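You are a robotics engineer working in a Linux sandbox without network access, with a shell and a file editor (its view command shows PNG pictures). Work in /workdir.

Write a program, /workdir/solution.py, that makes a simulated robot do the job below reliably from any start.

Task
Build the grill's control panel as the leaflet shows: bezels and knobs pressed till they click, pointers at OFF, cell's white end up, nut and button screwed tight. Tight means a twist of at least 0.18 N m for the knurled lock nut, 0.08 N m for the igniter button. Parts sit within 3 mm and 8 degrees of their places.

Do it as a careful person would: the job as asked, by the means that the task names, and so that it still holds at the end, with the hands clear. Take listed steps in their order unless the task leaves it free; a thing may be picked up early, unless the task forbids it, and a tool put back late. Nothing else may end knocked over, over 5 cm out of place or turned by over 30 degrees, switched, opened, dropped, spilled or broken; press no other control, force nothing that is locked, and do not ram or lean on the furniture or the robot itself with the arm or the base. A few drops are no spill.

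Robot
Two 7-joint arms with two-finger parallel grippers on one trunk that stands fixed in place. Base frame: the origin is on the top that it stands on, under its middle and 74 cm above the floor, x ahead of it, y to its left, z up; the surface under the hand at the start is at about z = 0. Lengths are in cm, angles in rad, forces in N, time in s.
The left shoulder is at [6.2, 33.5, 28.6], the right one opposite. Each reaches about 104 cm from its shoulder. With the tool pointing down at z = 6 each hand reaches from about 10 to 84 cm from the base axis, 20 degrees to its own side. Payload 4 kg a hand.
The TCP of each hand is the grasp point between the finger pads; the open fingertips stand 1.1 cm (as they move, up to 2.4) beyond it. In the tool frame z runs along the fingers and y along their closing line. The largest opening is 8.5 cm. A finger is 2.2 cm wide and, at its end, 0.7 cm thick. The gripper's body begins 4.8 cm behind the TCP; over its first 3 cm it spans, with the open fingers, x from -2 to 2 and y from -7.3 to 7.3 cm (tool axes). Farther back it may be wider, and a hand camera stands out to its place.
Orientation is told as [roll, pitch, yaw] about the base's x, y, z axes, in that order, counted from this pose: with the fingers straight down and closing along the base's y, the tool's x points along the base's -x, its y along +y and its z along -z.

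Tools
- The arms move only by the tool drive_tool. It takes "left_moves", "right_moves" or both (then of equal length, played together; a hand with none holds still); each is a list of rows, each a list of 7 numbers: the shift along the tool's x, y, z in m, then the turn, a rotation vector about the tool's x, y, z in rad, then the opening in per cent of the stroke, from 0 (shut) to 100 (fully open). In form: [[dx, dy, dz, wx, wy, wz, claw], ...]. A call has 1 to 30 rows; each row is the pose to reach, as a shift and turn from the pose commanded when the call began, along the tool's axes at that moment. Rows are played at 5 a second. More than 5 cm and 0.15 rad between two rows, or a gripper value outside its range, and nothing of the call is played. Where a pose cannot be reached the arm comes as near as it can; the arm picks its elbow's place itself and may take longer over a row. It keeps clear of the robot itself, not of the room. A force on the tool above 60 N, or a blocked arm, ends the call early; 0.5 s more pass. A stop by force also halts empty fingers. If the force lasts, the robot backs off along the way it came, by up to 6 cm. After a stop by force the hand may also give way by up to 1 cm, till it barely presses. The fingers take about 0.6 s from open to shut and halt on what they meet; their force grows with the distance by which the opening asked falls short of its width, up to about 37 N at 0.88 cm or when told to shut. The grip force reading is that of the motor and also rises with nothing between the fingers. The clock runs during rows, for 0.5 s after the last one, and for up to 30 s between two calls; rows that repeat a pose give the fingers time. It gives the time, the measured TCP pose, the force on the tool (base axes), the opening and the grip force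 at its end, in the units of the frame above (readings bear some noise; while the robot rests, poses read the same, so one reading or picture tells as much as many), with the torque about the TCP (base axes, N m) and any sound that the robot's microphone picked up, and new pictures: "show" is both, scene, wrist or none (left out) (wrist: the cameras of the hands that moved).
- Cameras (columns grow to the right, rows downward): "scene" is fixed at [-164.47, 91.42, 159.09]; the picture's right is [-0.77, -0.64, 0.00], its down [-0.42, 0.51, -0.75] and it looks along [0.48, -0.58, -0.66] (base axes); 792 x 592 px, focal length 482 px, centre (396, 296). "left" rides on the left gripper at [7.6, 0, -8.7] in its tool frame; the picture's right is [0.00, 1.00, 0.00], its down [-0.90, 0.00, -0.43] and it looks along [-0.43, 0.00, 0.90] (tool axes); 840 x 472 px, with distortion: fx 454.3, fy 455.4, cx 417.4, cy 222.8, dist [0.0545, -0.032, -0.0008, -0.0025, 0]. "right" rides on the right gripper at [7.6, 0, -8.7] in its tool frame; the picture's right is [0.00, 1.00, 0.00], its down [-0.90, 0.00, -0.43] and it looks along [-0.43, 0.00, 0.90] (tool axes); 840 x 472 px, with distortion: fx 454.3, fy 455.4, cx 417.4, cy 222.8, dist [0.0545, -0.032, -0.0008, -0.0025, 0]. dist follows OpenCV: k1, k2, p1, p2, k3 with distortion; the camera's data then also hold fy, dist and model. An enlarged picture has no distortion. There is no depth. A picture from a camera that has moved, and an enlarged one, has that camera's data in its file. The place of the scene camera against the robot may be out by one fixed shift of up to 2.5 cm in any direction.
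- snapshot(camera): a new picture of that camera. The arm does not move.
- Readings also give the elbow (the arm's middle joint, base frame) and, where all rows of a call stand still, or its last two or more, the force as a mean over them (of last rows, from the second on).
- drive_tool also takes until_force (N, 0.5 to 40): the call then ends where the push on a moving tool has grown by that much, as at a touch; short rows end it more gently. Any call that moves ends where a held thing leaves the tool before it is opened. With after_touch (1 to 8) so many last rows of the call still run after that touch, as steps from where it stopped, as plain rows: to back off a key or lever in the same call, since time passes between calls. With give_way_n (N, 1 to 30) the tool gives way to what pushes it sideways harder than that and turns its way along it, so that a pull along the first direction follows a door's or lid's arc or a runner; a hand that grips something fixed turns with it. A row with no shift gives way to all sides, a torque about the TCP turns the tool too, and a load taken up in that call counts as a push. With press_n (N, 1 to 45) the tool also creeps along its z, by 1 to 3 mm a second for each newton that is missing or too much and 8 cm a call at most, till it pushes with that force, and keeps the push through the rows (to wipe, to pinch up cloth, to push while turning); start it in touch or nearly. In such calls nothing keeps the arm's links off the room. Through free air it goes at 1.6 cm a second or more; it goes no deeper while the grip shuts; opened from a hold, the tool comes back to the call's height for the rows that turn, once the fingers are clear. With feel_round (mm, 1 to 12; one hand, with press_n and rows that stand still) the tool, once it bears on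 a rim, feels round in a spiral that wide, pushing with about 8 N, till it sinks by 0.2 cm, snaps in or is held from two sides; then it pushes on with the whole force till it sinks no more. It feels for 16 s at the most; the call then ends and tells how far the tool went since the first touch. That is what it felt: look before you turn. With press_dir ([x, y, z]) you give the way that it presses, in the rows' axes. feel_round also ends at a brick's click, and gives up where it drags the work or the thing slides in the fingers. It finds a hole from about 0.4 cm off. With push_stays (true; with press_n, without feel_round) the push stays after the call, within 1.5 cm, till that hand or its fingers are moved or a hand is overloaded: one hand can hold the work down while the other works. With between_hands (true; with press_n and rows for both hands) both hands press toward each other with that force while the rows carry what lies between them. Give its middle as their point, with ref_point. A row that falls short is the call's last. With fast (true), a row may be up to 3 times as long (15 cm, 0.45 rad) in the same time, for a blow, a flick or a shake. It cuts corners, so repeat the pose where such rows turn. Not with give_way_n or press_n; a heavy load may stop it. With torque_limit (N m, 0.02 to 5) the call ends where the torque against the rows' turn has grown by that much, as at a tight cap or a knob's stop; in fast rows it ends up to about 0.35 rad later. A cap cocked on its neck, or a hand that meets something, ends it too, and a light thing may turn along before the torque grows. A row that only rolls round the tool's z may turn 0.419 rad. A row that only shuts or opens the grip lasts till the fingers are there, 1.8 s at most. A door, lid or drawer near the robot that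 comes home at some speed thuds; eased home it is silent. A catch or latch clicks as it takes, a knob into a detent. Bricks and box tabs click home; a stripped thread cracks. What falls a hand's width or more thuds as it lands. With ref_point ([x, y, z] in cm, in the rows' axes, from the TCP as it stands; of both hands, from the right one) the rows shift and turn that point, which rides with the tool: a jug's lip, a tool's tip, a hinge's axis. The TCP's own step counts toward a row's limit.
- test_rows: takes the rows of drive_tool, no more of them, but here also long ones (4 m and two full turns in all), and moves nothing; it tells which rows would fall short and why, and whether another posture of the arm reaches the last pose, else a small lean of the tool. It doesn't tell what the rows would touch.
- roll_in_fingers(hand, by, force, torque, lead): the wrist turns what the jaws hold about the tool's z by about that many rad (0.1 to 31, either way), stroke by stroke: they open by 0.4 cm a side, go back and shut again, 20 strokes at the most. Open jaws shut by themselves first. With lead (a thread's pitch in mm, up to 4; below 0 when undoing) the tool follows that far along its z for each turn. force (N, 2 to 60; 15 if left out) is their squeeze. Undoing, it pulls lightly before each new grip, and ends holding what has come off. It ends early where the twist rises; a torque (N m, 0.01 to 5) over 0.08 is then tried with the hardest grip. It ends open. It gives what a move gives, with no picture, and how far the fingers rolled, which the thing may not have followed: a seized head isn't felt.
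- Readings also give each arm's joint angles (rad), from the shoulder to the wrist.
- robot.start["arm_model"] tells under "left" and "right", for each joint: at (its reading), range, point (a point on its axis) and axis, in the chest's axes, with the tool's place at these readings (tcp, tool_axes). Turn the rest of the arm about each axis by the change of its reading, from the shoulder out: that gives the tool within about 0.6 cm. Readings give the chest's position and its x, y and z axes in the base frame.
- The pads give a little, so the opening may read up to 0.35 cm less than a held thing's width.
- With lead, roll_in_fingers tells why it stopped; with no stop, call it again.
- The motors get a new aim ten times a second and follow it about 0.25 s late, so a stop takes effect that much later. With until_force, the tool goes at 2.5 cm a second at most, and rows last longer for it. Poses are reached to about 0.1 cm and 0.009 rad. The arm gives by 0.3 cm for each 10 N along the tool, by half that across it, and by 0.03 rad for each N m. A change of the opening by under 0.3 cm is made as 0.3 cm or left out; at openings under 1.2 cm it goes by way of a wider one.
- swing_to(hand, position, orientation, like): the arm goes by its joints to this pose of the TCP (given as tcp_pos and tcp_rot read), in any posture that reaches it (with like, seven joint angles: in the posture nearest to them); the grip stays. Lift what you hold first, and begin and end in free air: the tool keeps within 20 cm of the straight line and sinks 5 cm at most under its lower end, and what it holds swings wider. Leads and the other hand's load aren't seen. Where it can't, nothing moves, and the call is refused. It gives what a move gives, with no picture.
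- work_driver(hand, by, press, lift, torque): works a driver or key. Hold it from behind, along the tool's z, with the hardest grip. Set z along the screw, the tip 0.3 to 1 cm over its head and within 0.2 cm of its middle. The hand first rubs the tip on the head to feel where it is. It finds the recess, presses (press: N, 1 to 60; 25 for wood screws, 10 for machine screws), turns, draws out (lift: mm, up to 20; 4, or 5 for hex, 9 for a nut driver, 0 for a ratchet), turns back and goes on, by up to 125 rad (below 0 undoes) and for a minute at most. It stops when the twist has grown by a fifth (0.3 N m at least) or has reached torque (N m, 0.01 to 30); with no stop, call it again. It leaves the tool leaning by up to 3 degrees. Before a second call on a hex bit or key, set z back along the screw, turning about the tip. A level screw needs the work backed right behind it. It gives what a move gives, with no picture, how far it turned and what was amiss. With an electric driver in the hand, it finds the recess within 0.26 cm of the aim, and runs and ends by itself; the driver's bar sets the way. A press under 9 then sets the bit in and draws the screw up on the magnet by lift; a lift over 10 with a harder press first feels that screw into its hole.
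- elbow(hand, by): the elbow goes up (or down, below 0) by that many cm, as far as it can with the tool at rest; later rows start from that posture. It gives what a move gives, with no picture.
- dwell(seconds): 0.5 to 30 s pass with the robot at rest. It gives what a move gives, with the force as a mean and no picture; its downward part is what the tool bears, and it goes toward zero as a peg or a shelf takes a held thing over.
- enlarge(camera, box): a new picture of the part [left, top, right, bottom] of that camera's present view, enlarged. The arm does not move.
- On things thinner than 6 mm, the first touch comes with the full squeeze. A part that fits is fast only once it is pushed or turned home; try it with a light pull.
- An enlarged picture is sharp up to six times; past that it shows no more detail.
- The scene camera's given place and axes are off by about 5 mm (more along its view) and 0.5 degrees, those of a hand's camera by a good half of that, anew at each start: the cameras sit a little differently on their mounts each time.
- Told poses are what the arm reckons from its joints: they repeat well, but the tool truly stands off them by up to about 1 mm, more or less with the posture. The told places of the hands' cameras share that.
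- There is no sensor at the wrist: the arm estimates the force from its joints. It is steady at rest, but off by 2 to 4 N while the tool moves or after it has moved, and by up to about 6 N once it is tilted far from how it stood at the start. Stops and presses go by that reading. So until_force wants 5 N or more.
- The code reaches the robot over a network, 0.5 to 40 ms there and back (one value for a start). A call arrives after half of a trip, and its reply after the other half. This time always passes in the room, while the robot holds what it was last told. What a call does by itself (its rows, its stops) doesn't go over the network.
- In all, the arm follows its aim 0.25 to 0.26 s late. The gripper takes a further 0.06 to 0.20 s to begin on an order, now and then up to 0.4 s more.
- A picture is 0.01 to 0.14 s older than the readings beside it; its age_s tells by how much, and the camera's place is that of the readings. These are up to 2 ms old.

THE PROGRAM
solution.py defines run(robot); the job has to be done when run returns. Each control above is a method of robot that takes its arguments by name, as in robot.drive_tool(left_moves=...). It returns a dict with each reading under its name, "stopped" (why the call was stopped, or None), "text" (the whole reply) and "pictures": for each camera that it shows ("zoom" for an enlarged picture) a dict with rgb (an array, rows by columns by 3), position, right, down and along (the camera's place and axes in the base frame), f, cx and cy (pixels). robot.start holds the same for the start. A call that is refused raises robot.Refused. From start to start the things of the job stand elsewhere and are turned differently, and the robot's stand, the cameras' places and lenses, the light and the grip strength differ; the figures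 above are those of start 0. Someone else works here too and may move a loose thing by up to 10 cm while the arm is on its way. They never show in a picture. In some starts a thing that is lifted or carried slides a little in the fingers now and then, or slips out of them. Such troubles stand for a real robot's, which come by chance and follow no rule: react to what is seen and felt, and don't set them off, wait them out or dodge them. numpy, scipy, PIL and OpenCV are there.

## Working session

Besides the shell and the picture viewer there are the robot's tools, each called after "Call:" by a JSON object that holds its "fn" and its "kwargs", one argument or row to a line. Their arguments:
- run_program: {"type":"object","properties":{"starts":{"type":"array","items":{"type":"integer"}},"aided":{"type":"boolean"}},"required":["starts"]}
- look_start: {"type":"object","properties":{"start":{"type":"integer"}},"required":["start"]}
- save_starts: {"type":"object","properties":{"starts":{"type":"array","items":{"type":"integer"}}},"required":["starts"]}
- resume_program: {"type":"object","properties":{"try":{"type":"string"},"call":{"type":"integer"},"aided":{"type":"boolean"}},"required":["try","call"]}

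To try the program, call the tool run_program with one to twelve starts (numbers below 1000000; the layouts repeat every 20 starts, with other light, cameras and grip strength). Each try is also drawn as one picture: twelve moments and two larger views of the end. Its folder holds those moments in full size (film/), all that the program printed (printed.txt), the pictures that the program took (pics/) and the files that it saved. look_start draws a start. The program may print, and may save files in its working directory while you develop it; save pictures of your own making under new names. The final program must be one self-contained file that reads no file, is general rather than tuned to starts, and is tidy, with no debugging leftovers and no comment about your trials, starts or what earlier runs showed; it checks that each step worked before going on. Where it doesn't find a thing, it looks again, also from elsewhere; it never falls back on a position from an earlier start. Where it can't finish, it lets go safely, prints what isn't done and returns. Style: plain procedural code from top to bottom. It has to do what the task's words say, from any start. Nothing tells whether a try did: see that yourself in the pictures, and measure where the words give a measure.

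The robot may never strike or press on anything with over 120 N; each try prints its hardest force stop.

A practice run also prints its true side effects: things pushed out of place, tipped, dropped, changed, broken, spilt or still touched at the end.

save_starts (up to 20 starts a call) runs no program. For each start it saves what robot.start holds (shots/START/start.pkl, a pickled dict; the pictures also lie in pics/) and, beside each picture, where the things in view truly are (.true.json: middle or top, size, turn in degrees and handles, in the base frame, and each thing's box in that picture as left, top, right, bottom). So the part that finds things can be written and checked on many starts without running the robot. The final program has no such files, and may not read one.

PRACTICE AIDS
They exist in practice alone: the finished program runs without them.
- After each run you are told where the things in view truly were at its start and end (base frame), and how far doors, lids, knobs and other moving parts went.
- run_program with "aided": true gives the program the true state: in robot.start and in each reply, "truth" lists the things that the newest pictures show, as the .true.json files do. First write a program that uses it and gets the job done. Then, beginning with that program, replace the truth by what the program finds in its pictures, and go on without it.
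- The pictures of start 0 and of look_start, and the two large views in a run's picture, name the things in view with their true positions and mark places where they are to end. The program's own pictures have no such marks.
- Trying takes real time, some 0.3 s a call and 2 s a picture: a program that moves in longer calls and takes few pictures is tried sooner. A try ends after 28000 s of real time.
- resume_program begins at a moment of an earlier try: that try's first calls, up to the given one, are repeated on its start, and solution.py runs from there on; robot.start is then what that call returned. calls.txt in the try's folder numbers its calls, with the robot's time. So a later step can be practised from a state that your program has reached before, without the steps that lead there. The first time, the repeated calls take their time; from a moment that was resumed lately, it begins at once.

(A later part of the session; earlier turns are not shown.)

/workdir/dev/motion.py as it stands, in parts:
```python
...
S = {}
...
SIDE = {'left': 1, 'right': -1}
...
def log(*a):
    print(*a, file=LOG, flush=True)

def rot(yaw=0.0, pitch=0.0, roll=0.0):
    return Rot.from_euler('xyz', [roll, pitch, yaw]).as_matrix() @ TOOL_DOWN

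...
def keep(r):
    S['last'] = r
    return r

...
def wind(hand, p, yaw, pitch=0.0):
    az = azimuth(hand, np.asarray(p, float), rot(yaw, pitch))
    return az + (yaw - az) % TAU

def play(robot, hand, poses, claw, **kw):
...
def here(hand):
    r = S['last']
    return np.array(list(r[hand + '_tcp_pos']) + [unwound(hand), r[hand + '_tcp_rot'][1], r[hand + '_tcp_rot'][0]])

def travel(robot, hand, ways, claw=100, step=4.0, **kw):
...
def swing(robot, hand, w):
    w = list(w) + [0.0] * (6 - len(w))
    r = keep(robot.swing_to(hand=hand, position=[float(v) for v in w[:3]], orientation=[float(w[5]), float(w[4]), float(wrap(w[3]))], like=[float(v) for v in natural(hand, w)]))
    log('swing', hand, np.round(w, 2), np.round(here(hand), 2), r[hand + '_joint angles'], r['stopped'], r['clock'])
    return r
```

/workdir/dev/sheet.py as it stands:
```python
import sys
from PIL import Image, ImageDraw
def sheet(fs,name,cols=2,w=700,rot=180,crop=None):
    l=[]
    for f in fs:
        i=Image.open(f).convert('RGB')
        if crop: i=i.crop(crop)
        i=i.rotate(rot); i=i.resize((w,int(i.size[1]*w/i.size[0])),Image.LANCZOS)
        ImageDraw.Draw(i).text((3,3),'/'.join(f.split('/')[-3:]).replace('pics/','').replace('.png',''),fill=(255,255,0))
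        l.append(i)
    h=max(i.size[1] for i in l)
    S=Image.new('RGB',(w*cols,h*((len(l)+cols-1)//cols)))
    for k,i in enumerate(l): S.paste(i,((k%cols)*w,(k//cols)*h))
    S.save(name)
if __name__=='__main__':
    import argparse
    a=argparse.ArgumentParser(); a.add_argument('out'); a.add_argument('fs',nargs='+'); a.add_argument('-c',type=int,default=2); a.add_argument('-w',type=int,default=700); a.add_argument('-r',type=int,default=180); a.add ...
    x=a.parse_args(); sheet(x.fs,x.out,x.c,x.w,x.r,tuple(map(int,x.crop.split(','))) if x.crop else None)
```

View /tmp/a.png

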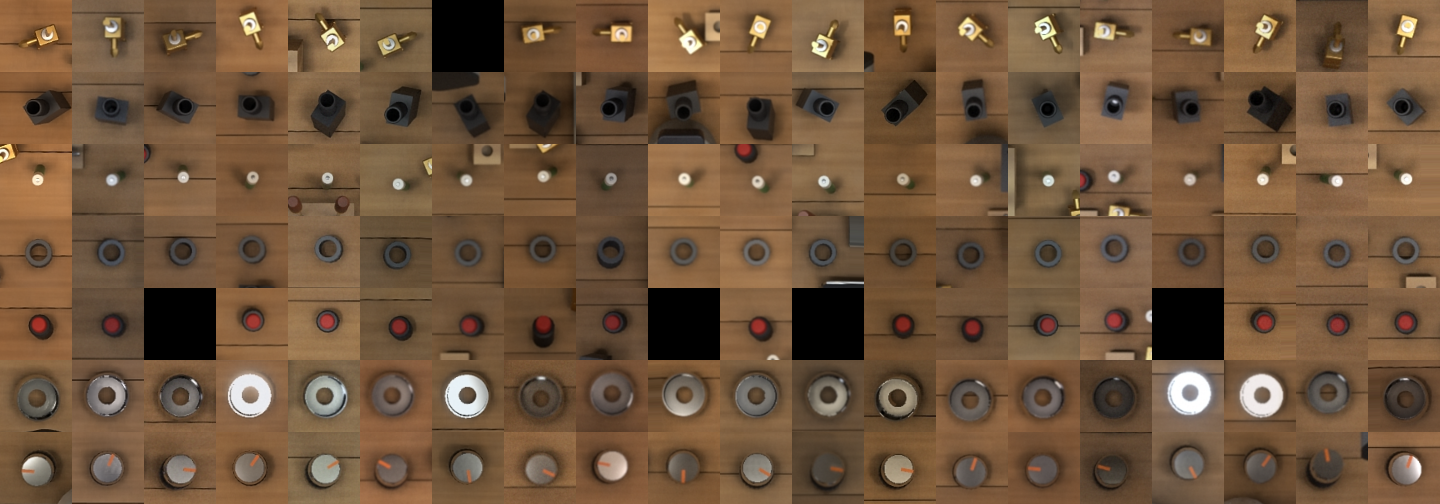

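```bash
cd /workdir; cat > dev/mech.py <<'E'

def tip(w):
    return 1.1 + math.sqrt(5.71 ** 2 - (w / 2 - 0.49) ** 2) - 4.3
def pct(w):
    return float(np.clip(w / 8.5 * 100, 0, 100))
def state(hand, tag=''):
    r = S['last']
    extra = [l for l in r['text'].split('\n') if not any(k in l for k in ('tcp_', 'wrist_', 'opening', 'grip_force', 'joint', 'elbow', 'chest', 'clock'))]
    log(tag, hand, r[hand + '_tcp_pos'], r[hand + '_tcp_rot'], 'F', r[hand + '_wrist_force'], 'T', r[hand + '_wrist_torque'], 'w', r[hand + '_opening'], r[hand + '_grip_force'], extra)
def settle(robot, hand, w, claw):
    w = np.array(list(w) + [0.0] * (6 - len(w)))
    for k in range(3):
        e = here(hand) - w
        if np.abs(e[:3]).max() < 0.03 and np.abs(e[3:]).max() < 0.0025:
            break
        play(robot, hand, [(w[:3], rot(*w[3:]))] * 2, claw)
    log('settle', k, np.round(here(hand) - w, 3))
def push(robot, hand, dz, claw, n=1, **kw):
    r = keep(robot.drive_tool(**{hand + '_moves': [[0, 0, dz / 100 * k / n, 0, 0, 0, claw] for k in range(1, n + 1)]}, **kw))
    state(hand, 'push %.2f %s' % (dz, kw))
    return r
def over(robot, hand, x, y, z, yaw, claw):
    h = here(hand)
    y1 = wind(hand, [x, y, z], yaw)
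    travel(robot, hand, [[h[0], h[1], max(h[2], 24), h[3]], [x, y, 24, y1], [x, y, z, y1]], claw)
    return y1
def things(robot, name, hand='left'):
    r = robot.snapshot(camera='scene')
    r2 = robot.snapshot(camera=hand)
    seen = {tuple(t['centre']): t for t in r['truth'] + r2['truth'] if t['name'] == name}
    log(name, [(t['centre'], t['yaw'], t['tilt']) for t in seen.values()])
    return list(seen.values())
def pick(robot, hand, x, y, tipz, yaw, width, gap=1.6):
    z = tipz + tip(width)
    y1 = over(robot, hand, x, y, z + 11, yaw, pct(width + gap))
    robot.enlarge(camera=hand, box=[277, 110, 557, 268])
    travel(robot, hand, [[x, y, z + 1, y1]], pct(width + gap), step=2.5)
    settle(robot, hand, [x, y, z, y1], pct(width + gap))
    push(robot, hand, 0, 0)
    travel(robot, hand, [[x, y, z + 11, y1]], 0, step=2.5, show='wrist')
    state(hand, 'lifted')
    return z
JIG = np.array([30.045, 13.9])
def begin(robot):
    for hand in ('left', 'right'):
        s = SIDE[hand]
        h = here(hand)
        travel(robot, hand, [[min(h[0], 40), h[1], 38, h[3]], [32, h[1] + 0.6 * (40 * s - h[1]), 40, h[3]]])
        swing(robot, hand, [32, 45 * s, 40, s * math.pi / 2])
E
cat dev/motion.py dev/mech.py > solution.py; cat >> solution.py <<'E'

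def run(robot):
    import os
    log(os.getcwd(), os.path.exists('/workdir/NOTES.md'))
    keep(robot.start)
    begin(robot)
    d = math.radians
    for hand, (cx, cy, a), flip, hy in (('left', (34.7, 51.9, 19), 1, 18.5), ('left', (50.4, 48.1, -5), 1, 8.5), ('right', (18.3, 10.2, -55), 1, -18.5), ('right', (18.8, 22.6, -151), 0, -8.5)):
        n = d(a + 90)
        x, y = cx - 1.2 * math.cos(n), cy - 1.2 * math.sin(n)
        z = pick(robot, hand, x, y, 1.55, n + flip * math.pi, 2.2)
        y1 = over(robot, hand, JIG[0], JIG[1] + hy, z + 2 + 9, flip * math.pi, 0)
        robot.snapshot(camera=hand)
        travel(robot, hand, [[JIG[0], JIG[1] + hy, z + 3.7, y1]], 0, step=2.5)
        settle(robot, hand, [JIG[0], JIG[1] + hy, z + 3.6, y1], 0)
        state(hand, 'above; seat z %.2f' % (z + 2))
        push(robot, hand, 2.2, 0, 12, until_force=6)
        for f in (10, 20, 30):
            keep(robot.drive_tool(**{hand + '_moves': [[0, 0, 0, 0, 0, 0, 0]] * 6}, press_n=f)); state(hand, 'press %d' % f)
        push(robot, hand, 0, pct(3.1))
        push(robot, hand, -8, pct(3.1), 4, show='wrist')
        things(robot, 'gas valve', hand)
        if hy in (8.5, -8.5):
            over(robot, hand, 32, 50 * SIDE[hand], 30, SIDE[hand] * math.pi / 2, 50)
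    hand = 'left'
    z = pick(robot, hand, 45.6, 60.6, 2.6, d(-57 + 180), 2.8)
    y1 = over(robot, hand, JIG[0] - 2.9, JIG[1], z + 1.2 + 11, d(90), 0)
    travel(robot, hand, [[JIG[0] - 2.9, JIG[1], z + 3.1, y1]], 0, step=2.5)
    settle(robot, hand, [JIG[0] - 2.9, JIG[1], z + 3.0, y1], 0)
    state(hand, 'above; seat z %.2f' % (z + 1.2))
    push(robot, hand, 2.4, 0, 12, until_force=6)
    push(robot, hand, 0, pct(3.8))
    push(robot, hand, -10, pct(3.8), 4, show='wrist')
    things(robot, 'igniter module', hand)
E
```

```text
(no output)
```

Call:
{"fn": "run_program", "kwargs": {
  "starts": [0],
  "aided": true
}}

```text
start 0: the program ran to its end; ended at 182 s after 114 calls; force stops 0; side effects: none; picture: runs/010_start0/film.png
truly, at the start (base frame, cm): control panel middle [44.8, 14.2, 1.7], turned -91.0 degrees; gas valve middle [34.7, 51.9, 3.2], turned 19.0 degrees; gas valve middle [50.4, 48.1, 3.2], turned -5.0 degrees; gas valve middle [18.3, 10.2, 3.2], turned -55.0 degrees; igniter module middle [45.6, 60.6, 3.7], turned -57.0 degrees; igniter cell middle [32.1, 46.3, 2.5], turned -71.0 degrees; knob bezel middle [12.5, -13.5, 0.7], turned 109.0 degrees; control knob middle [13.0, -26.5, 1.6], turned -4.0 degrees; knob bezel middle [33.2, -17.0, 0.7], turned -22.0 degrees; control knob middle [23.3, -31.9, 1.6], turned -48.0 degrees; knob bezel middle [47.4, -16.0, 0.7], turned 174.0 degrees; control knob middle [37.1, -25.6, 1.6], turned 62.0 degrees; knob bezel middle [65.5, -10.8, 0.7], turned 107.0 degrees; control knob middle [54.6, -24.3, 1.6], turned 93.0 degrees; knurled lock nut middle [61.3, 47.4, 0.5], turned 168.0 degrees; igniter button middle [58.4, 53.8, 1.3], turned 147.0 degrees
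truly, at the end (base frame, cm): control panel middle [44.8, 14.2, 1.7], turned -91.0 degrees; gas valve middle [31.2, 32.4, 5.2], turned -90.0 degrees; gas valve middle [31.2, 22.4, 5.2], turned -90.0 degrees; gas valve middle [31.2, -4.5, 5.2], turned -90.0 degrees; gas valve middle [31.2, 5.5, 5.2], turned -90.0 degrees; igniter module middle [27.0, 14.0, 4.9], turned -90.0 degrees; igniter cell middle [32.1, 46.3, 2.5], turned -71.0 degrees; knob bezel middle [12.5, -13.5, 0.7], turned 109.0 degrees; control knob middle [13.0, -26.5, 1.6], turned -4.0 degrees; knob bezel middle [33.2, -17.0, 0.7], turned -22.0 degrees; control knob middle [23.3, -31.9, 1.6], turned -48.0 degrees; knob bezel middle [47.4, -16.0, 0.7], turned 174.0 degrees; control knob middle [54.6, -24.3, 1.6], turned 93.0 degrees; knurled lock nut middle [61.3, 47.4, 0.5], turned 168.0 degrees; igniter button middle [58.4, 53.8, 1.3], turned 147.0 degrees; smoking chips carton middle [21.5, -56.0, 0.8], turned 5.0 degrees
```

```bash
cd /workdir; grep -v "^left \[\|^right \[\|^swing" runs/010_start0/log.txt | cut -c1-260 | sed 's/\[.*\] \[.*\] F/&/' | awk 'NR<=16 || NR>=38'
```

```text
/workdir/runs/010_start0 True
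settle 2 [-0.061 -0.005 -0.057 -0.006  0.005  0.   ]
push 0.00 {} left [35.03, 50.76, 3.98] [-0.005, 0.002, -1.237] F [-2.1, -2.2, -0.5] T [0.2, -0.24, -0.13] w 2.21 36.7 ['left_mean force: [-1.73, -2.01, -0.49]', 'right_mean force: [0.33, 2.75, -2.09]']
lifted left [35.08, 50.82, 15.1] [0.0, 0.002, -1.237] F [1.1, -1.9, -1.2] T [0.23, 0.25, -0.24] w 2.21 37.2 []
settle 2 [-0.015 -0.03  -0.007 -0.005  0.004  0.002]
above; seat z 6.03 left [30.03, 32.37, 7.62] [0.002, 0.004, 3.137] F [-0.3, -0.5, -1.1] T [0.14, 0.11, -0.07] w 2.21 37.0 []
push 2.20 {'until_force': 6} left [30.07, 32.39, 7.17] [0.002, 0.002, 3.137] F [-1.0, -1.3, 0.1] T [0.23, -0.05, 0.05] w 2.21 36.9 ["stopped in row 4 (left hand): the force on the tool changed by as much as was asked; the commanded pose now lies on the row's l
press 10 left [30.01, 32.47, 6.12] [-0.002, -0.002, 3.14] F [-2.5, 0.3, 1.3] T [0.48, 0.06, 0.26] w 2.21 36.8 ['left_mean force: [-2.3, 0.32, 1.19]', 'right_mean force: [0.38, 2.74, -2.09]']
press 20 left [30.01, 32.46, 5.98] [-0.002, 0.0, -3.142] F [-4.7, 1.6, 20.1] T [0.21, 0.12, 0.27] w 2.21 36.4 ['left_mean force: [-4.49, 0.96, 16.43]', 'right_mean force: [0.41, 2.74, -2.14]']
press 30 left [30.01, 32.46, 5.97] [-0.002, 0.004, -3.141] F [-5.7, 1.1, 30.0] T [0.23, 0.0, 0.14] w 2.21 37.0 ['left_mean force: [-5.91, 1.17, 29.06]', 'right_mean force: [0.46, 2.74, -2.14]']
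push 0.00 {} left [30.01, 32.46, 5.96] [0.0, 0.002, -3.141] F [-0.3, -1.6, 0.9] T [0.34, 0.02, 0.2] w 3.14 0.1 ['left_mean force: [-0.49, -1.54, 1.16]', 'right_mean force: [0.19, 2.43, -2.32]']
push -8.00 {'show': 'wrist'} left [30.04, 32.36, 13.08] [0.0, 0.004, -3.141] F [1.8, -0.4, -0.9] T [0.06, 0.4, 0.0] w 3.14 0.1 []
gas valve [([31.2, 32.4, 5.2], -90.0, 0), ([50.4, 48.1, 3.2], -5.0, 0), ([18.3, 10.2, 3.2], -55.0, 0), ([18.8, 22.6, 3.2], -151.0, 0)]
settle 2 [-0.025 -0.055 -0.057  0.     0.002 -0.002]
push 0.00 {} left [50.27, 46.87, 4.07] [-0.002, 0.002, -1.658] F [-0.2, -1.1, 0.2] T [0.31, -0.02, -0.05] w 2.21 36.7 ['left_mean force: [-0.45, -1.17, 0.05]', 'right_mean force: [0.1, 2.47, -2.41]']
lifted left [50.3, 46.93, 15.0] [-0.002, 0.003, -1.66] F [-0.3, -1.3, -1.5] T [0.2, 0.09, -0.12] w 2.21 36.9 []
settle 2 [ 0.032  0.02  -0.017  0.002  0.003  0.005]
push 0.00 {} right [18.26, 23.67, 4.01] [0.005, 0.005, -1.063] F [-2.9, 0.0, -2.0] T [0.11, -0.33, -0.02] w 2.21 36.7 ['left_mean force: [-1.68, -2.09, -0.27]', 'right_mean force: [-3.02, -0.05, -2.08]']
lifted right [18.19, 23.63, 15.12] [0.002, 0.002, -1.063] F [-0.9, 0.8, -2.3] T [-0.08, -0.12, 0.05] w 2.21 36.6 []
settle 2 [-0.065 -0.01   0.003  0.002  0.004  0.002]
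above; seat z 6.03 right [29.98, 5.39, 7.63] [0.002, 0.004, 0.002] F [-1.9, 1.1, -2.3] T [-0.07, -0.41, 0.09] w 2.21 36.6 []
push 2.20 {'until_force': 6} right [30.02, 5.46, 6.02] [0.002, 0.004, 0.002] F [-1.2, 2.7, -0.2] T [-0.3, -0.25, 0.14] w 2.21 36.8 ["stopped in row 11 (right hand): the force on the tool changed by as much as was asked; the commanded pose now lies on the row's
press 10 right [30.03, 5.48, 6.02] [0.002, 0.004, 0.002] F [-2.1, 0.9, 7.8] T [-0.29, -0.21, 0.14] w 2.21 36.8 ['left_mean force: [-1.66, -2.07, -0.25]', 'right_mean force: [-1.86, 0.66, 8.35]']
press 20 right [30.03, 5.5, 6.01] [0.002, 0.004, 0.004] F [-1.0, -1.5, 20.1] T [-0.6, -0.04, 0.13] w 2.21 36.8 ['left_mean force: [-1.66, -2.04, -0.23]', 'right_mean force: [-1.61, -1.01, 18.08]']
press 30 right [30.03, 5.5, 6.01] [0.002, 0.002, 0.002] F [-2.6, -4.1, 29.6] T [-0.46, -0.02, 0.16] w 2.21 37.1 ['left_mean force: [-1.7, -2.02, -0.22]', 'right_mean force: [-2.46, -3.64, 28.55]']
push 0.00 {} right [30.04, 5.49, 6.0] [0.002, 0.004, 0.002] F [-1.6, 1.6, -1.0] T [-0.11, -0.41, -0.05] w 3.14 0.2 ['left_mean force: [-1.75, -2.04, -0.23]', 'right_mean force: [-1.54, 1.54, -0.92]']
push -8.00 {'show': 'wrist'} right [30.02, 5.38, 12.66] [0.003, 0.002, 0.002] F [-0.1, 0.2, -4.1] T [0.02, 0.07, 0.09] w 3.14 0.0 []
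gas valve [([31.2, 32.4, 5.2], -90.0, 0), ([31.2, 22.4, 5.2], -90.0, 0), ([31.2, -4.5, 5.2], -90.0, 0), ([31.2, 5.5, 5.2], -90.0, 0)]
settle 2 [0.04  0.    0.043 0.003 0.004 0.   ]
push 0.00 {} left [45.64, 60.6, 5.08] [-0.002, 0.004, 2.15] F [0.3, -2.7, 0.2] T [0.5, 0.07, -0.07] w 2.82 36.7 ['left_mean force: [0.26, -2.8, 0.21]', 'right_mean force: [-1.1, 1.97, -2.34]']
lifted left [45.59, 60.61, 16.06] [0.0, -0.005, 2.144] F [-1.1, -0.5, -1.5] T [0.23, 0.17, -0.06] w 2.82 36.3 []
settle 2 [-0.055  0.05   0.003  0.001  0.005  0.004]
above; seat z 6.24 left [27.09, 13.95, 8.04] [0.004, 0.005, 1.572] F [-1.0, -1.0, -1.4] T [0.14, -0.19, -0.04] w 2.82 36.9 []
push 2.40 {'until_force': 6} left [27.07, 13.93, 6.3] [0.004, 0.005, 1.572] F [-2.1, -0.7, 0.1] T [0.18, -0.21, -0.14] w 2.82 36.6 ["stopped in row 11 (left hand): the force on the tool changed by as much as was asked; the commanded pose now lies on the row's 
push 0.00 {} left [27.07, 13.93, 6.29] [0.004, 0.003, 1.572] F [-2.3, -0.9, -0.3] T [0.18, -0.19, -0.15] w 3.81 0.1 ['left_mean force: [-2.25, -0.84, -0.2]', 'right_mean force: [-1.04, 1.96, -2.4]']
push -10.00 {'show': 'wrist'} left [27.14, 13.99, 16.37] [0.002, 0.007, 1.572] F [-0.7, -0.6, 0.5] T [0.11, -0.14, -0.03] w 3.81 0.0 []
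igniter module [([27.0, 14.0, 4.9], -90.0, 0)]
```

```bash
cd /workdir
cat dev/motion.py dev/mech.py > solution.py; cat >> solution.py <<'E'

def run(robot):
    keep(robot.start)
    d = math.radians
    hand = 'left'
    a = -0.012
    x, y = 44.79 + 5.35, 14.15 + 5.35 * a
    z = pick(robot, hand, x, y, 1.7, d(90) + a, 0.3, 2.2)
    things(robot, 'control panel', hand)
    travel(robot, 'right', [[30, -25, 26, wind('right', [30, -25, 26], d(90))]], 100, show='wrist')
    y1 = wind(hand, [35, 14, 10], d(90))
    travel(robot, hand, [[JIG[0] + 5.35, 13.95, z + 11, y1]], 0, step=2, show='wrist')
    robot.snapshot(camera='right')
    travel(robot, hand, [[JIG[0] + 5.35, 13.95, z + 8.2, y1]], 0, step=1)
    settle(robot, hand, [JIG[0] + 5.35, 13.95, z + 8, y1], 0)
    things(robot, 'control panel', hand)
    robot.snapshot(camera='right')
    state(hand, 'above; seat z %.2f' % (z + 4.8))
    push(robot, hand, 3.6, 0, 18, until_force=6)
    things(robot, 'control panel', hand)
    robot.snapshot(camera='right')
    keep(robot.drive_tool(**{hand + '_moves': [[0, 0, 0, 0, 0, 0, 0]] * 6}, press_n=8)); state(hand, 'press')
    things(robot, 'control panel', hand)
    push(robot, hand, 0, pct(2))
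    push(robot, hand, -10, pct(2), 4, show='wrist')
    things(robot, 'control panel', hand)
    robot.snapshot(camera='right')
E
```

```text
(no output)
```

Call:
{"fn": "resume_program", "kwargs": {
  "try": "runs/010_start0",
  "call": 114,
  "aided": true
}}

```text
start 0: the program ran to its end; ended at 213 s after 33 calls; force stops 0; side effects: none; picture: runs/011_start0/film.png
truly, at the start (base frame, cm): control panel middle [44.8, 14.2, 1.7], turned -91.0 degrees; gas valve middle [34.7, 51.9, 3.2], turned 19.0 degrees; gas valve middle [50.4, 48.1, 3.2], turned -5.0 degrees; gas valve middle [18.3, 10.2, 3.2], turned -55.0 degrees; igniter module middle [45.6, 60.6, 3.7], turned -57.0 degrees; igniter cell middle [32.1, 46.3, 2.5], turned -71.0 degrees; knob bezel middle [12.5, -13.5, 0.7], turned 109.0 degrees; control knob middle [13.0, -26.5, 1.6], turned -4.0 degrees; knob bezel middle [33.2, -17.0, 0.7], turned -22.0 degrees; control knob middle [23.3, -31.9, 1.6], turned -48.0 degrees; knob bezel middle [47.4, -16.0, 0.7], turned 174.0 degrees; control knob middle [37.1, -25.6, 1.6], turned 62.0 degrees; knob bezel middle [65.5, -10.8, 0.7], turned 107.0 degrees; control knob middle [54.6, -24.3, 1.6], turned 93.0 degrees; knurled lock nut middle [61.3, 47.4, 0.5], turned 168.0 degrees; igniter button middle [58.4, 53.8, 1.3], turned 147.0 degrees
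truly, at the end (base frame, cm): control panel middle [30.0, 14.0, 6.5], turned -90.0 degrees; gas valve middle [31.2, 22.4, 5.2], turned -90.0 degrees; gas valve middle [31.2, -4.5, 5.2], turned -90.0 degrees; gas valve middle [31.2, 5.5, 5.2], turned -90.0 degrees; igniter module middle [27.0, 14.0, 4.9], turned -90.0 degrees; igniter cell middle [32.1, 46.3, 2.5], turned -71.0 degrees; knob bezel middle [12.5, -13.5, 0.7], turned 109.0 degrees; control knob middle [13.0, -26.5, 1.6], turned -4.0 degrees; knob bezel middle [33.2, -17.0, 0.7], turned -22.0 degrees; control knob middle [23.3, -31.9, 1.6], turned -48.0 degrees; knob bezel middle [47.4, -16.0, 0.7], turned 174.0 degrees; control knob middle [37.1, -25.6, 1.6], turned 62.0 degrees; knob bezel middle [65.5, -10.8, 0.7], turned 107.0 degrees; control knob middle [54.6, -24.3, 1.6], turned 93.0 degrees; knurled lock nut middle [61.3, 47.4, 0.5], turned 168.0 degrees; igniter button middle [58.4, 53.8, 1.3], turned 147.0 degrees
```

```bash
cd /workdir; grep -v "^left \[\|^right \[\|^swing" runs/011_start0/log.txt | sed "s/'left_mean force.*//" | cut -c1-230; tail -3 runs/011_start0/calls.txt; ls runs/011_start0/pics/*.png | grep -v scene | tr '\n' ' '; python3 dev/sheet.py /tmp/a.png $(ls runs/011_start0/pics/*left.png | sed -n '2p;4p') $(ls runs/011_start0/pics/*right.png | tail -3 | sed -n '1p;3p') -w 640 -r 0
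```

```text
settle 2 [-0.04   0.014 -0.02   0.003  0.002  0.   ]
push 0.00 {} left [50.12, 14.1, 4.19] [-0.002, 0.002, 1.562] F [-0.4, -0.5, -1.9] T [0.09, -0.09, -0.12] w 0.29 32.8 [
lifted left [50.17, 14.09, 15.2] [-0.002, 0.002, 1.562] F [0.1, -2.7, -6.7] T [0.5, -0.14, -0.13] w 0.29 32.9 []
control panel [([44.8, 14.2, 12.6], -91.0, 1)]
settle 2 [-0.005 -0.02  -0.04   0.002  0.002  0.002]
control panel [([30.0, 14.0, 9.6], -90.0, 1), ([30.0, 14.0, 9.5], -90.0, 1)]
above; seat z 9.00 left [35.39, 13.93, 12.16] [0.002, 0.002, 1.573] F [-0.9, -0.8, -5.7] T [0.25, -0.27, -0.09] w 0.32 32.4 []
push 3.60 {'until_force': 6} left [35.39, 13.94, 9.0] [0.007, 0.002, 1.573] F [-0.9, -1.1, -3.7] T [0.05, -0.07, -0.1] w 0.29 32.7 ["stopped in row 18 (left hand): the force on the tool changed by as much as was asked; the command
control panel [([30.0, 14.0, 6.5], -90.0, 0)]
press left [35.39, 13.94, 9.0] [0.005, 0.002, 1.573] F [-2.4, 0.0, 3.5] T [0.02, -0.02, -0.09] w 0.29 32.9 [
control panel [([30.0, 14.0, 6.5], -90.0, 0)]
push 0.00 {} left [35.4, 13.94, 9.0] [0.005, 0.002, 1.573] F [-0.8, -0.8, -0.7] T [-0.1, 0.01, -0.12] w 1.98 0.0 [
push -10.00 {'show': 'wrist'} left [35.45, 13.92, 18.73] [-0.002, -0.004, 1.572] F [-0.7, -0.3, -1.0] T [0.0, -0.06, -0.09] w 1.98 0.1 []
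control panel [([30.0, 14.0, 6.5], -90.0, 0)]
145 212.8 s snapshot
146 212.8 s snapshot
147 212.9 s snapshot
runs/011_start0/pics/140_left.png runs/011_start0/pics/142_zoom.png runs/011_start0/pics/148_left.png runs/011_start0/pics/151_left.png runs/011_start0/pics/152_right.png runs/011_start0/pics/153_right.png runs/011_start0/pics/154_left.png runs/011_start0/pics/155_right.png runs/011_start0/pics/162_left.png runs/011_start0/pics/163_right.png runs/011_start0/pics/166_left.png runs/011_start0/pics/167_right.png runs/011_start0/pics/170_left.png runs/011_start0/pics/172_left.png runs/011_start0/pics/174_left.png runs/011_start0/pics/175_right.png 
```

View /tmp/a.png

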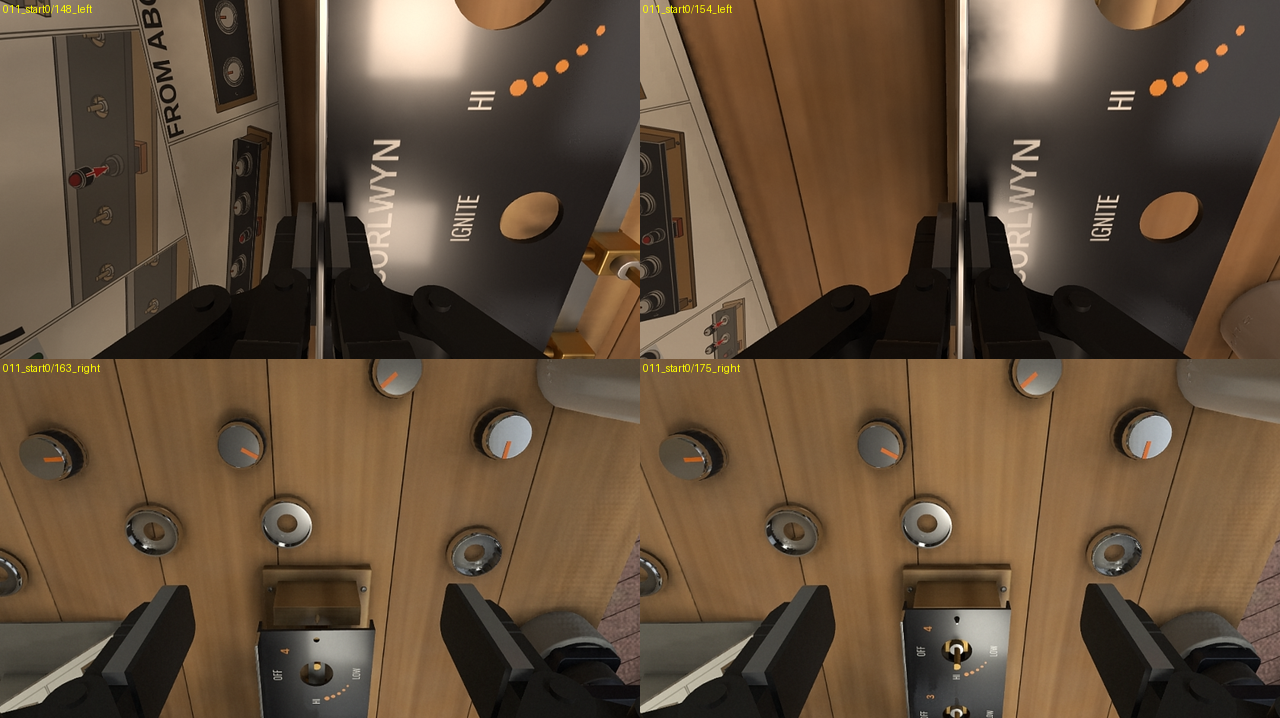

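```bash
cd /workdir
cat dev/motion.py dev/mech.py > solution.py; cat >> solution.py <<'E'

def run(robot):
    keep(robot.start)
    d = math.radians
    hand = 'left'
    over(robot, 'right', 32, -50, 30, -math.pi / 2, 50)
    X, Y = 27.08, 13.95
    z = pick(robot, hand, 61.3, 47.4, 0.2, d(-20), 3.3)
    y1 = over(robot, hand, X, Y, z + 8.6 + 9, d(120), 0)
    robot.snapshot(camera=hand)
    travel(robot, hand, [[X, Y, z + 9.1, y1]], 0, step=2.5)
    settle(robot, hand, [X, Y, z + 9.0, y1], 0)
    state(hand, 'above; neck top at z %.2f seat %.2f' % (z + 8.6, z + 6.3))
    push(robot, hand, 2.9, 0, 15, until_force=6)
    things(robot, 'knurled lock nut', hand)
    keep(robot.drive_tool(**{hand + '_moves': [[0, 0, 0, 0, 0, 0, 0]] * 6}, press_n=6)); state(hand, 'press')
    for k in range(5):
        r = keep(robot.roll_in_fingers(hand=hand, by=20, lead=2.0, torque=0.26)); state(hand, 'roll')
        log({k: v for k, v in r.items() if k not in robot.start})
        things(robot, 'knurled lock nut', hand)
        if r['stopped'] or 'twist' in r['text']: break
    log(r['text'])
E
```

```text
(no output)
```

Call:
{"fn": "resume_program", "kwargs": {
  "try": "runs/011_start0",
  "call": 147,
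  "aided": true
}}

```text
start 0: the program ran to its end; ended at 344 s after 28 calls; force stops 0; side effects: none; picture: runs/012_start0/film.png
truly, at the start (base frame, cm): control panel middle [44.8, 14.2, 1.7], turned -91.0 degrees; gas valve middle [34.7, 51.9, 3.2], turned 19.0 degrees; gas valve middle [50.4, 48.1, 3.2], turned -5.0 degrees; gas valve middle [18.3, 10.2, 3.2], turned -55.0 degrees; igniter module middle [45.6, 60.6, 3.7], turned -57.0 degrees; igniter cell middle [32.1, 46.3, 2.5], turned -71.0 degrees; knob bezel middle [12.5, -13.5, 0.7], turned 109.0 degrees; control knob middle [13.0, -26.5, 1.6], turned -4.0 degrees; knob bezel middle [33.2, -17.0, 0.7], turned -22.0 degrees; control knob middle [23.3, -31.9, 1.6], turned -48.0 degrees; knob bezel middle [47.4, -16.0, 0.7], turned 174.0 degrees; control knob middle [37.1, -25.6, 1.6], turned 62.0 degrees; knob bezel middle [65.5, -10.8, 0.7], turned 107.0 degrees; control knob middle [54.6, -24.3, 1.6], turned 93.0 degrees; knurled lock nut middle [61.3, 47.4, 0.5], turned 168.0 degrees; igniter button middle [58.4, 53.8, 1.3], turned 147.0 degrees
truly, at the end (base frame, cm): control panel middle [30.0, 14.0, 6.5], turned -90.0 degrees; gas valve middle [31.2, 22.4, 5.2], turned -90.0 degrees; gas valve middle [31.2, 5.5, 5.2], turned -90.0 degrees; igniter module middle [27.1, 14.0, 4.9], turned -92.0 degrees; igniter cell middle [32.1, 46.3, 2.5], turned -71.0 degrees; knob bezel middle [12.5, -13.5, 0.7], turned 109.0 degrees; control knob middle [13.0, -26.5, 1.6], turned -4.0 degrees; knob bezel middle [33.2, -17.0, 0.7], turned -22.0 degrees; control knob middle [23.3, -31.9, 1.6], turned -48.0 degrees; knob bezel middle [47.4, -16.0, 0.7], turned 174.0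 degrees; knob bezel middle [65.5, -10.8, 0.7], turned 107.0 degrees; control knob middle [54.6, -24.3, 1.6], turned 93.0 degrees; knurled lock nut middle [27.1, 14.0, 6.8], turned -69.0 degrees; igniter button middle [58.4, 53.8, 1.3], turned 147.0 degrees; smoking chips carton middle [21.5, -56.0, 0.8], turned 5.0 degrees; leaflet middle [62.1, 17.6, 13.3], turned -89.0 degrees
```

```bash
cd /workdir; cat > dev/lg.sh <<'E'
#!/bin/bash
d=${1:-$(ls -d /workdir/runs/* | tail -1)}
grep -v "^left \[\|^right \[\|^swing" $d/log.txt | sed -E "s/'(left|right)_mean force: [^']*',? ?//g" | cut -c1-${2:-420}
tail -1 $d/calls.txt
E
chmod +x dev/lg.sh; dev/lg.sh
```

```text
settle 2 [ 0.07   0.03   0.069 -0.003 -0.004  0.   ]
push 0.00 {} left [61.37, 47.43, 2.65] [0.0, -0.004, -0.352] F [-1.5, -2.4, -0.6] T [0.47, -0.1, -0.09] w 3.36 36.9 []
lifted left [61.3, 47.4, 13.65] [-0.002, 0.005, -0.351] F [-2.9, -1.2, -0.5] T [0.21, -0.53, -0.17] w 3.36 36.4 []
settle 2 [ 0.    -0.09   0.029  0.002  0.     0.   ]
above; neck top at z 11.19 seat 8.89 left [27.08, 13.86, 11.62] [0.0, 0.0, 2.096] F [0.7, -0.5, -2.0] T [0.09, 0.05, -0.01] w 3.36 36.7 []
push 2.90 {'until_force': 6} left [27.06, 13.97, 9.57] [0.0, 0.002, 2.094] F [1.0, 0.0, -0.7] T [0.05, 0.19, 0.06] w 3.33 36.7 ["stopped in row 13 (left hand): the force on the tool changed by as much as was asked; the commanded pose now lies on the row's line, as far along as the tool got"]
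knurled lock nut [([27.1, 13.9, 7.4], -54.0, 0)]
press left [27.06, 13.95, 9.56] [-0.002, -0.001, 2.096] F [1.0, 3.6, 7.7] T [0.12, 0.22, 0.04] w 3.33 36.9 []
roll left [27.1, 14.04, 9.27] [-0.005, 0.015, -1.747] F [-0.7, -1.2, -1.6] T [0.34, 0.06, 0.1] w 4.99 0.0 ['fingers rolled: 16.406', 'strokes: 6']
{'left_mean force': [-0.75, -1.23, -1.85], 'right_mean force': [-0.17, 2.23, -3.11], 'fingers rolled': 16.406, 'strokes': 6}
knurled lock nut [([27.1, 14.0, 6.9], 85.0, 0)]
roll left [27.13, 13.94, 9.19] [0.016, 0.005, -0.187] F [0.2, -0.8, -2.2] T [0.29, 0.08, -0.04] w 4.86 0.0 ['fingers rolled: 2.496', 'strokes: 3', 'stopped: the twist at the wrist rose to the torque asked for']
{'left_mean force': [0.22, -0.78, -2.25], 'right_mean force': [-0.05, 2.21, -3.14], 'fingers rolled': 2.496, 'strokes': 3}
knurled lock nut [([27.1, 14.0, 6.8], -69.0, 0)]
clock: 343.6
left_tcp_pos: [27.13, 13.94, 9.19]
left_tcp_rot: [0.016, 0.005, -0.187]
left_wrist_force: [0.2, -0.8, -2.2]
left_mean force: [0.22, -0.78, -2.25]
left_wrist_torque: [0.29, 0.08, -0.04]
left_opening: 4.86
left_grip_force: 0.0
left_joint angles: [0.019, 0.564, -0.981, 2.292, 0.789, 0.689, 1.742]
left_elbow: [28.11, 33.4, 64.41]
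right_tcp_pos: [31.98, -49.94, 29.98]
right_tcp_rot: [-0.002, -0.005, -1.571]
right_wrist_force: [0.0, 2.2, -3.2]
right_mean force: [-0.05, 2.21, -3.14]
right_wrist_torque: [-0.31, 0.04, -0.09]
right_opening: 4.29
right_grip_force: 0.1
right_joint angles: [-2.63, -0.126, -1.874, 1.834, -0.119, 1.271, 2.358]
right_elbow: [10.4, -28.89, 70.3]
chest position: [-0.01, -0.02, 28.55]
chest axes: [[1.0, 0.0, 0.0], [0.0, 1.0, 0.0], [0.0, 0.0, 1.0]]
fingers rolled: 2.496
strokes: 3
stopped: the twist at the wrist rose to the torque asked for
175 343.7 s snapshot
```

```bash
cd /workdir
cat dev/motion.py dev/mech.py > solution.py; cat >> solution.py <<'E'

def press(robot, hand, f, claw, n=6, **kw):
    keep(robot.drive_tool(**{hand + '_moves': [[0, 0, 0, 0, 0, 0, claw]] * n}, press_n=f, **kw)); state(hand, 'press %d' % f)

def run(robot):
    keep(robot.start)
    d = math.radians
    hand = 'left'
    X, Y = 27.1, 13.97
    z = pick(robot, hand, 32.1, 46.3, 3.8, d(200), 1.4)
    y1 = over(robot, hand, X, Y, z + 8.6 + 7, d(120), 0)
    robot.snapshot(camera=hand)
    travel(robot, hand, [[X, Y, z + 9.1, y1]], 0, step=2.5)
    settle(robot, hand, [X, Y, z + 9.0, y1], 0)
    state(hand, 'above; neck top at z %.2f' % (z + 8.6))
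    push(robot, hand, 4.0, 0, 15, until_force=6)
    things(robot, 'igniter cell', hand)
    push(robot, hand, 0, pct(2.4))
    push(robot, hand, -3, pct(2.4), 2)
    things(robot, 'igniter cell', hand)
    push(robot, hand, 0, 0)
    push(robot, hand, 4.0, 0, 15, until_force=6)
    things(robot, 'igniter cell', hand)
    push(robot, hand, -11, pct(4), 4, show='wrist')
    things(robot, 'igniter cell', hand)
    z = pick(robot, hand, 58.4, 53.8, 0.4, d(-30), 2.9)
    y1 = over(robot, hand, X, Y, z + 8.6 + 9, d(120), 0)
    robot.snapshot(camera=hand)
    travel(robot, hand, [[X, Y, z + 9.9, y1]], 0, step=2.5)
    settle(robot, hand, [X, Y, z + 9.8, y1], 0)
    state(hand, 'above; neck top at z %.2f' % (z + 8.6))
    push(robot, hand, 2.9, 0, 15, until_force=6)
    things(robot, 'igniter button', hand)
    press(robot, hand, 6, 0)
    for k in range(5):
        r = keep(robot.roll_in_fingers(hand=hand, by=25, lead=2.0, torque=0.14)); state(hand, 'roll')
        things(robot, 'igniter button', hand)
        if r['stopped'] or 'twist' in r['text']: break
    log(r['stopped'])
    push(robot, hand, -11, pct(5), 4, show='wrist')
    over(robot, 'left', 32, 50, 30, math.pi / 2, 50)
    hand = 'right'
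    swing(robot, hand, [36, -35, 30, -math.pi / 2])
    for (x, y, a), hy in (((47.4, -16.0, 0), -18.5), ((33.2, -17.0, 90), -8.5)):
        z = pick(robot, hand, x, y, 0.45, d(90), 5.5, 1.5)
        X, Y = 30.0, 13.98 + hy
        y1 = over(robot, hand, X, Y, z + 6 + 11, d(-90), 0)
        robot.snapshot(camera=hand)
        travel(robot, hand, [[X, Y, z + 7.1, y1]], 0, step=2.5)
        settle(robot, hand, [X, Y, z + 7.0, y1], 0)
        state(hand, 'above; seat z %.2f' % (z + 6))
        push(robot, hand, 1.6, 0, 10, until_force=6)
        things(robot, 'knob bezel', hand)
        for f in (10, 20, 30, 40):
            press(robot, hand, f, 0)
        push(robot, hand, 0, pct(6.6))
        push(robot, hand, -11, pct(6.6), 4, show='wrist')
        things(robot, 'knob bezel', hand)
    for (x, y, a), hy in (((54.6, -24.3, 93), -18.5), ((37.1, -25.6, 62), -8.5)):
        z = pick(robot, hand, x, y, 1.2, d(a + 90 - 90), 4.5, 1.5)
        X, Y = 30.0, 13.98 + hy
        y1 = over(robot, hand, X, Y, z + 8 + 9, d(-90), 0)
        robot.snapshot(camera=hand)
        travel(robot, hand, [[X, Y, z + 8.9, y1]], 0, step=2.5)
        settle(robot, hand, [X, Y, z + 8.8, y1], 0)
        state(hand, 'above; stem top z %.2f' % (z + 8.4))
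        push(robot, hand, 2.6, 0, 14, until_force=6)
        things(robot, 'control knob', hand)
        for f in (10, 20, 30, 40):
            press(robot, hand, f, 0)
        push(robot, hand, 0, pct(5.6))
        push(robot, hand, -11, pct(5.6), 4, show='wrist')
        things(robot, 'control knob', hand)
E
```

```text
(no output)
```

Call:
{"fn": "resume_program", "kwargs": {
  "try": "runs/012_start0",
  "call": 175,
  "aided": true
}}

```text
start 0: the program ran to its end; ended at 677 s after 162 calls; force stops 0; side effects: none; picture: runs/013_start0/film.png
truly, at the start (base frame, cm): control panel middle [44.8, 14.2, 1.7], turned -91.0 degrees; gas valve middle [34.7, 51.9, 3.2], turned 19.0 degrees; gas valve middle [50.4, 48.1, 3.2], turned -5.0 degrees; gas valve middle [18.3, 10.2, 3.2], turned -55.0 degrees; igniter module middle [45.6, 60.6, 3.7], turned -57.0 degrees; igniter cell middle [32.1, 46.3, 2.5], turned -71.0 degrees; knob bezel middle [12.5, -13.5, 0.7], turned 109.0 degrees; control knob middle [13.0, -26.5, 1.6], turned -4.0 degrees; knob bezel middle [33.2, -17.0, 0.7], turned -22.0 degrees; control knob middle [23.3, -31.9, 1.6], turned -48.0 degrees; knob bezel middle [47.4, -16.0, 0.7], turned 174.0 degrees; control knob middle [37.1, -25.6, 1.6], turned 62.0 degrees; knob bezel middle [65.5, -10.8, 0.7], turned 107.0 degrees; control knob middle [54.6, -24.3, 1.6], turned 93.0 degrees; knurled lock nut middle [61.3, 47.4, 0.5], turned 168.0 degrees; igniter button middle [58.4, 53.8, 1.3], turned 147.0 degrees
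truly, at the end (base frame, cm): control panel middle [30.0, 14.0, 6.5], turned -90.0 degrees; gas valve middle [31.2, 32.4, 5.2], turned -90.0 degrees; gas valve middle [31.2, 22.4, 5.2], turned -90.0 degrees; gas valve middle [31.2, -4.5, 5.2], turned -90.0 degrees; gas valve middle [31.2, 5.5, 5.2], turned -90.0 degrees; knob bezel middle [12.5, -13.5, 0.7], turned 109.0 degrees; control knob middle [13.0, -26.5, 1.6], turned -4.0 degrees; knob bezel middle [30.0, 5.5, 6.6], turned 159.0 degrees; control knob middle [23.3, -31.9, 1.6], turned -48.0 degrees; knob bezel middle [30.0, -4.5, 6.6], turned -6.0 degrees; control knob middle [30.0, 5.5, 8.4], turned -89.0 degrees; knob bezel middle [65.5, -10.8, 0.7], turned 107.0 degrees; control knob middle [30.0, -4.5, 8.4], turned -90.0 degrees; knurled lock nut middle [27.1, 14.0, 6.8], turned -70.0 degrees; igniter button middle [27.1, 14.0, 8.9], turned -61.0 degrees; kebab skewer middle [30.1, 67.1, 9.1], turned -90.0 degrees
```

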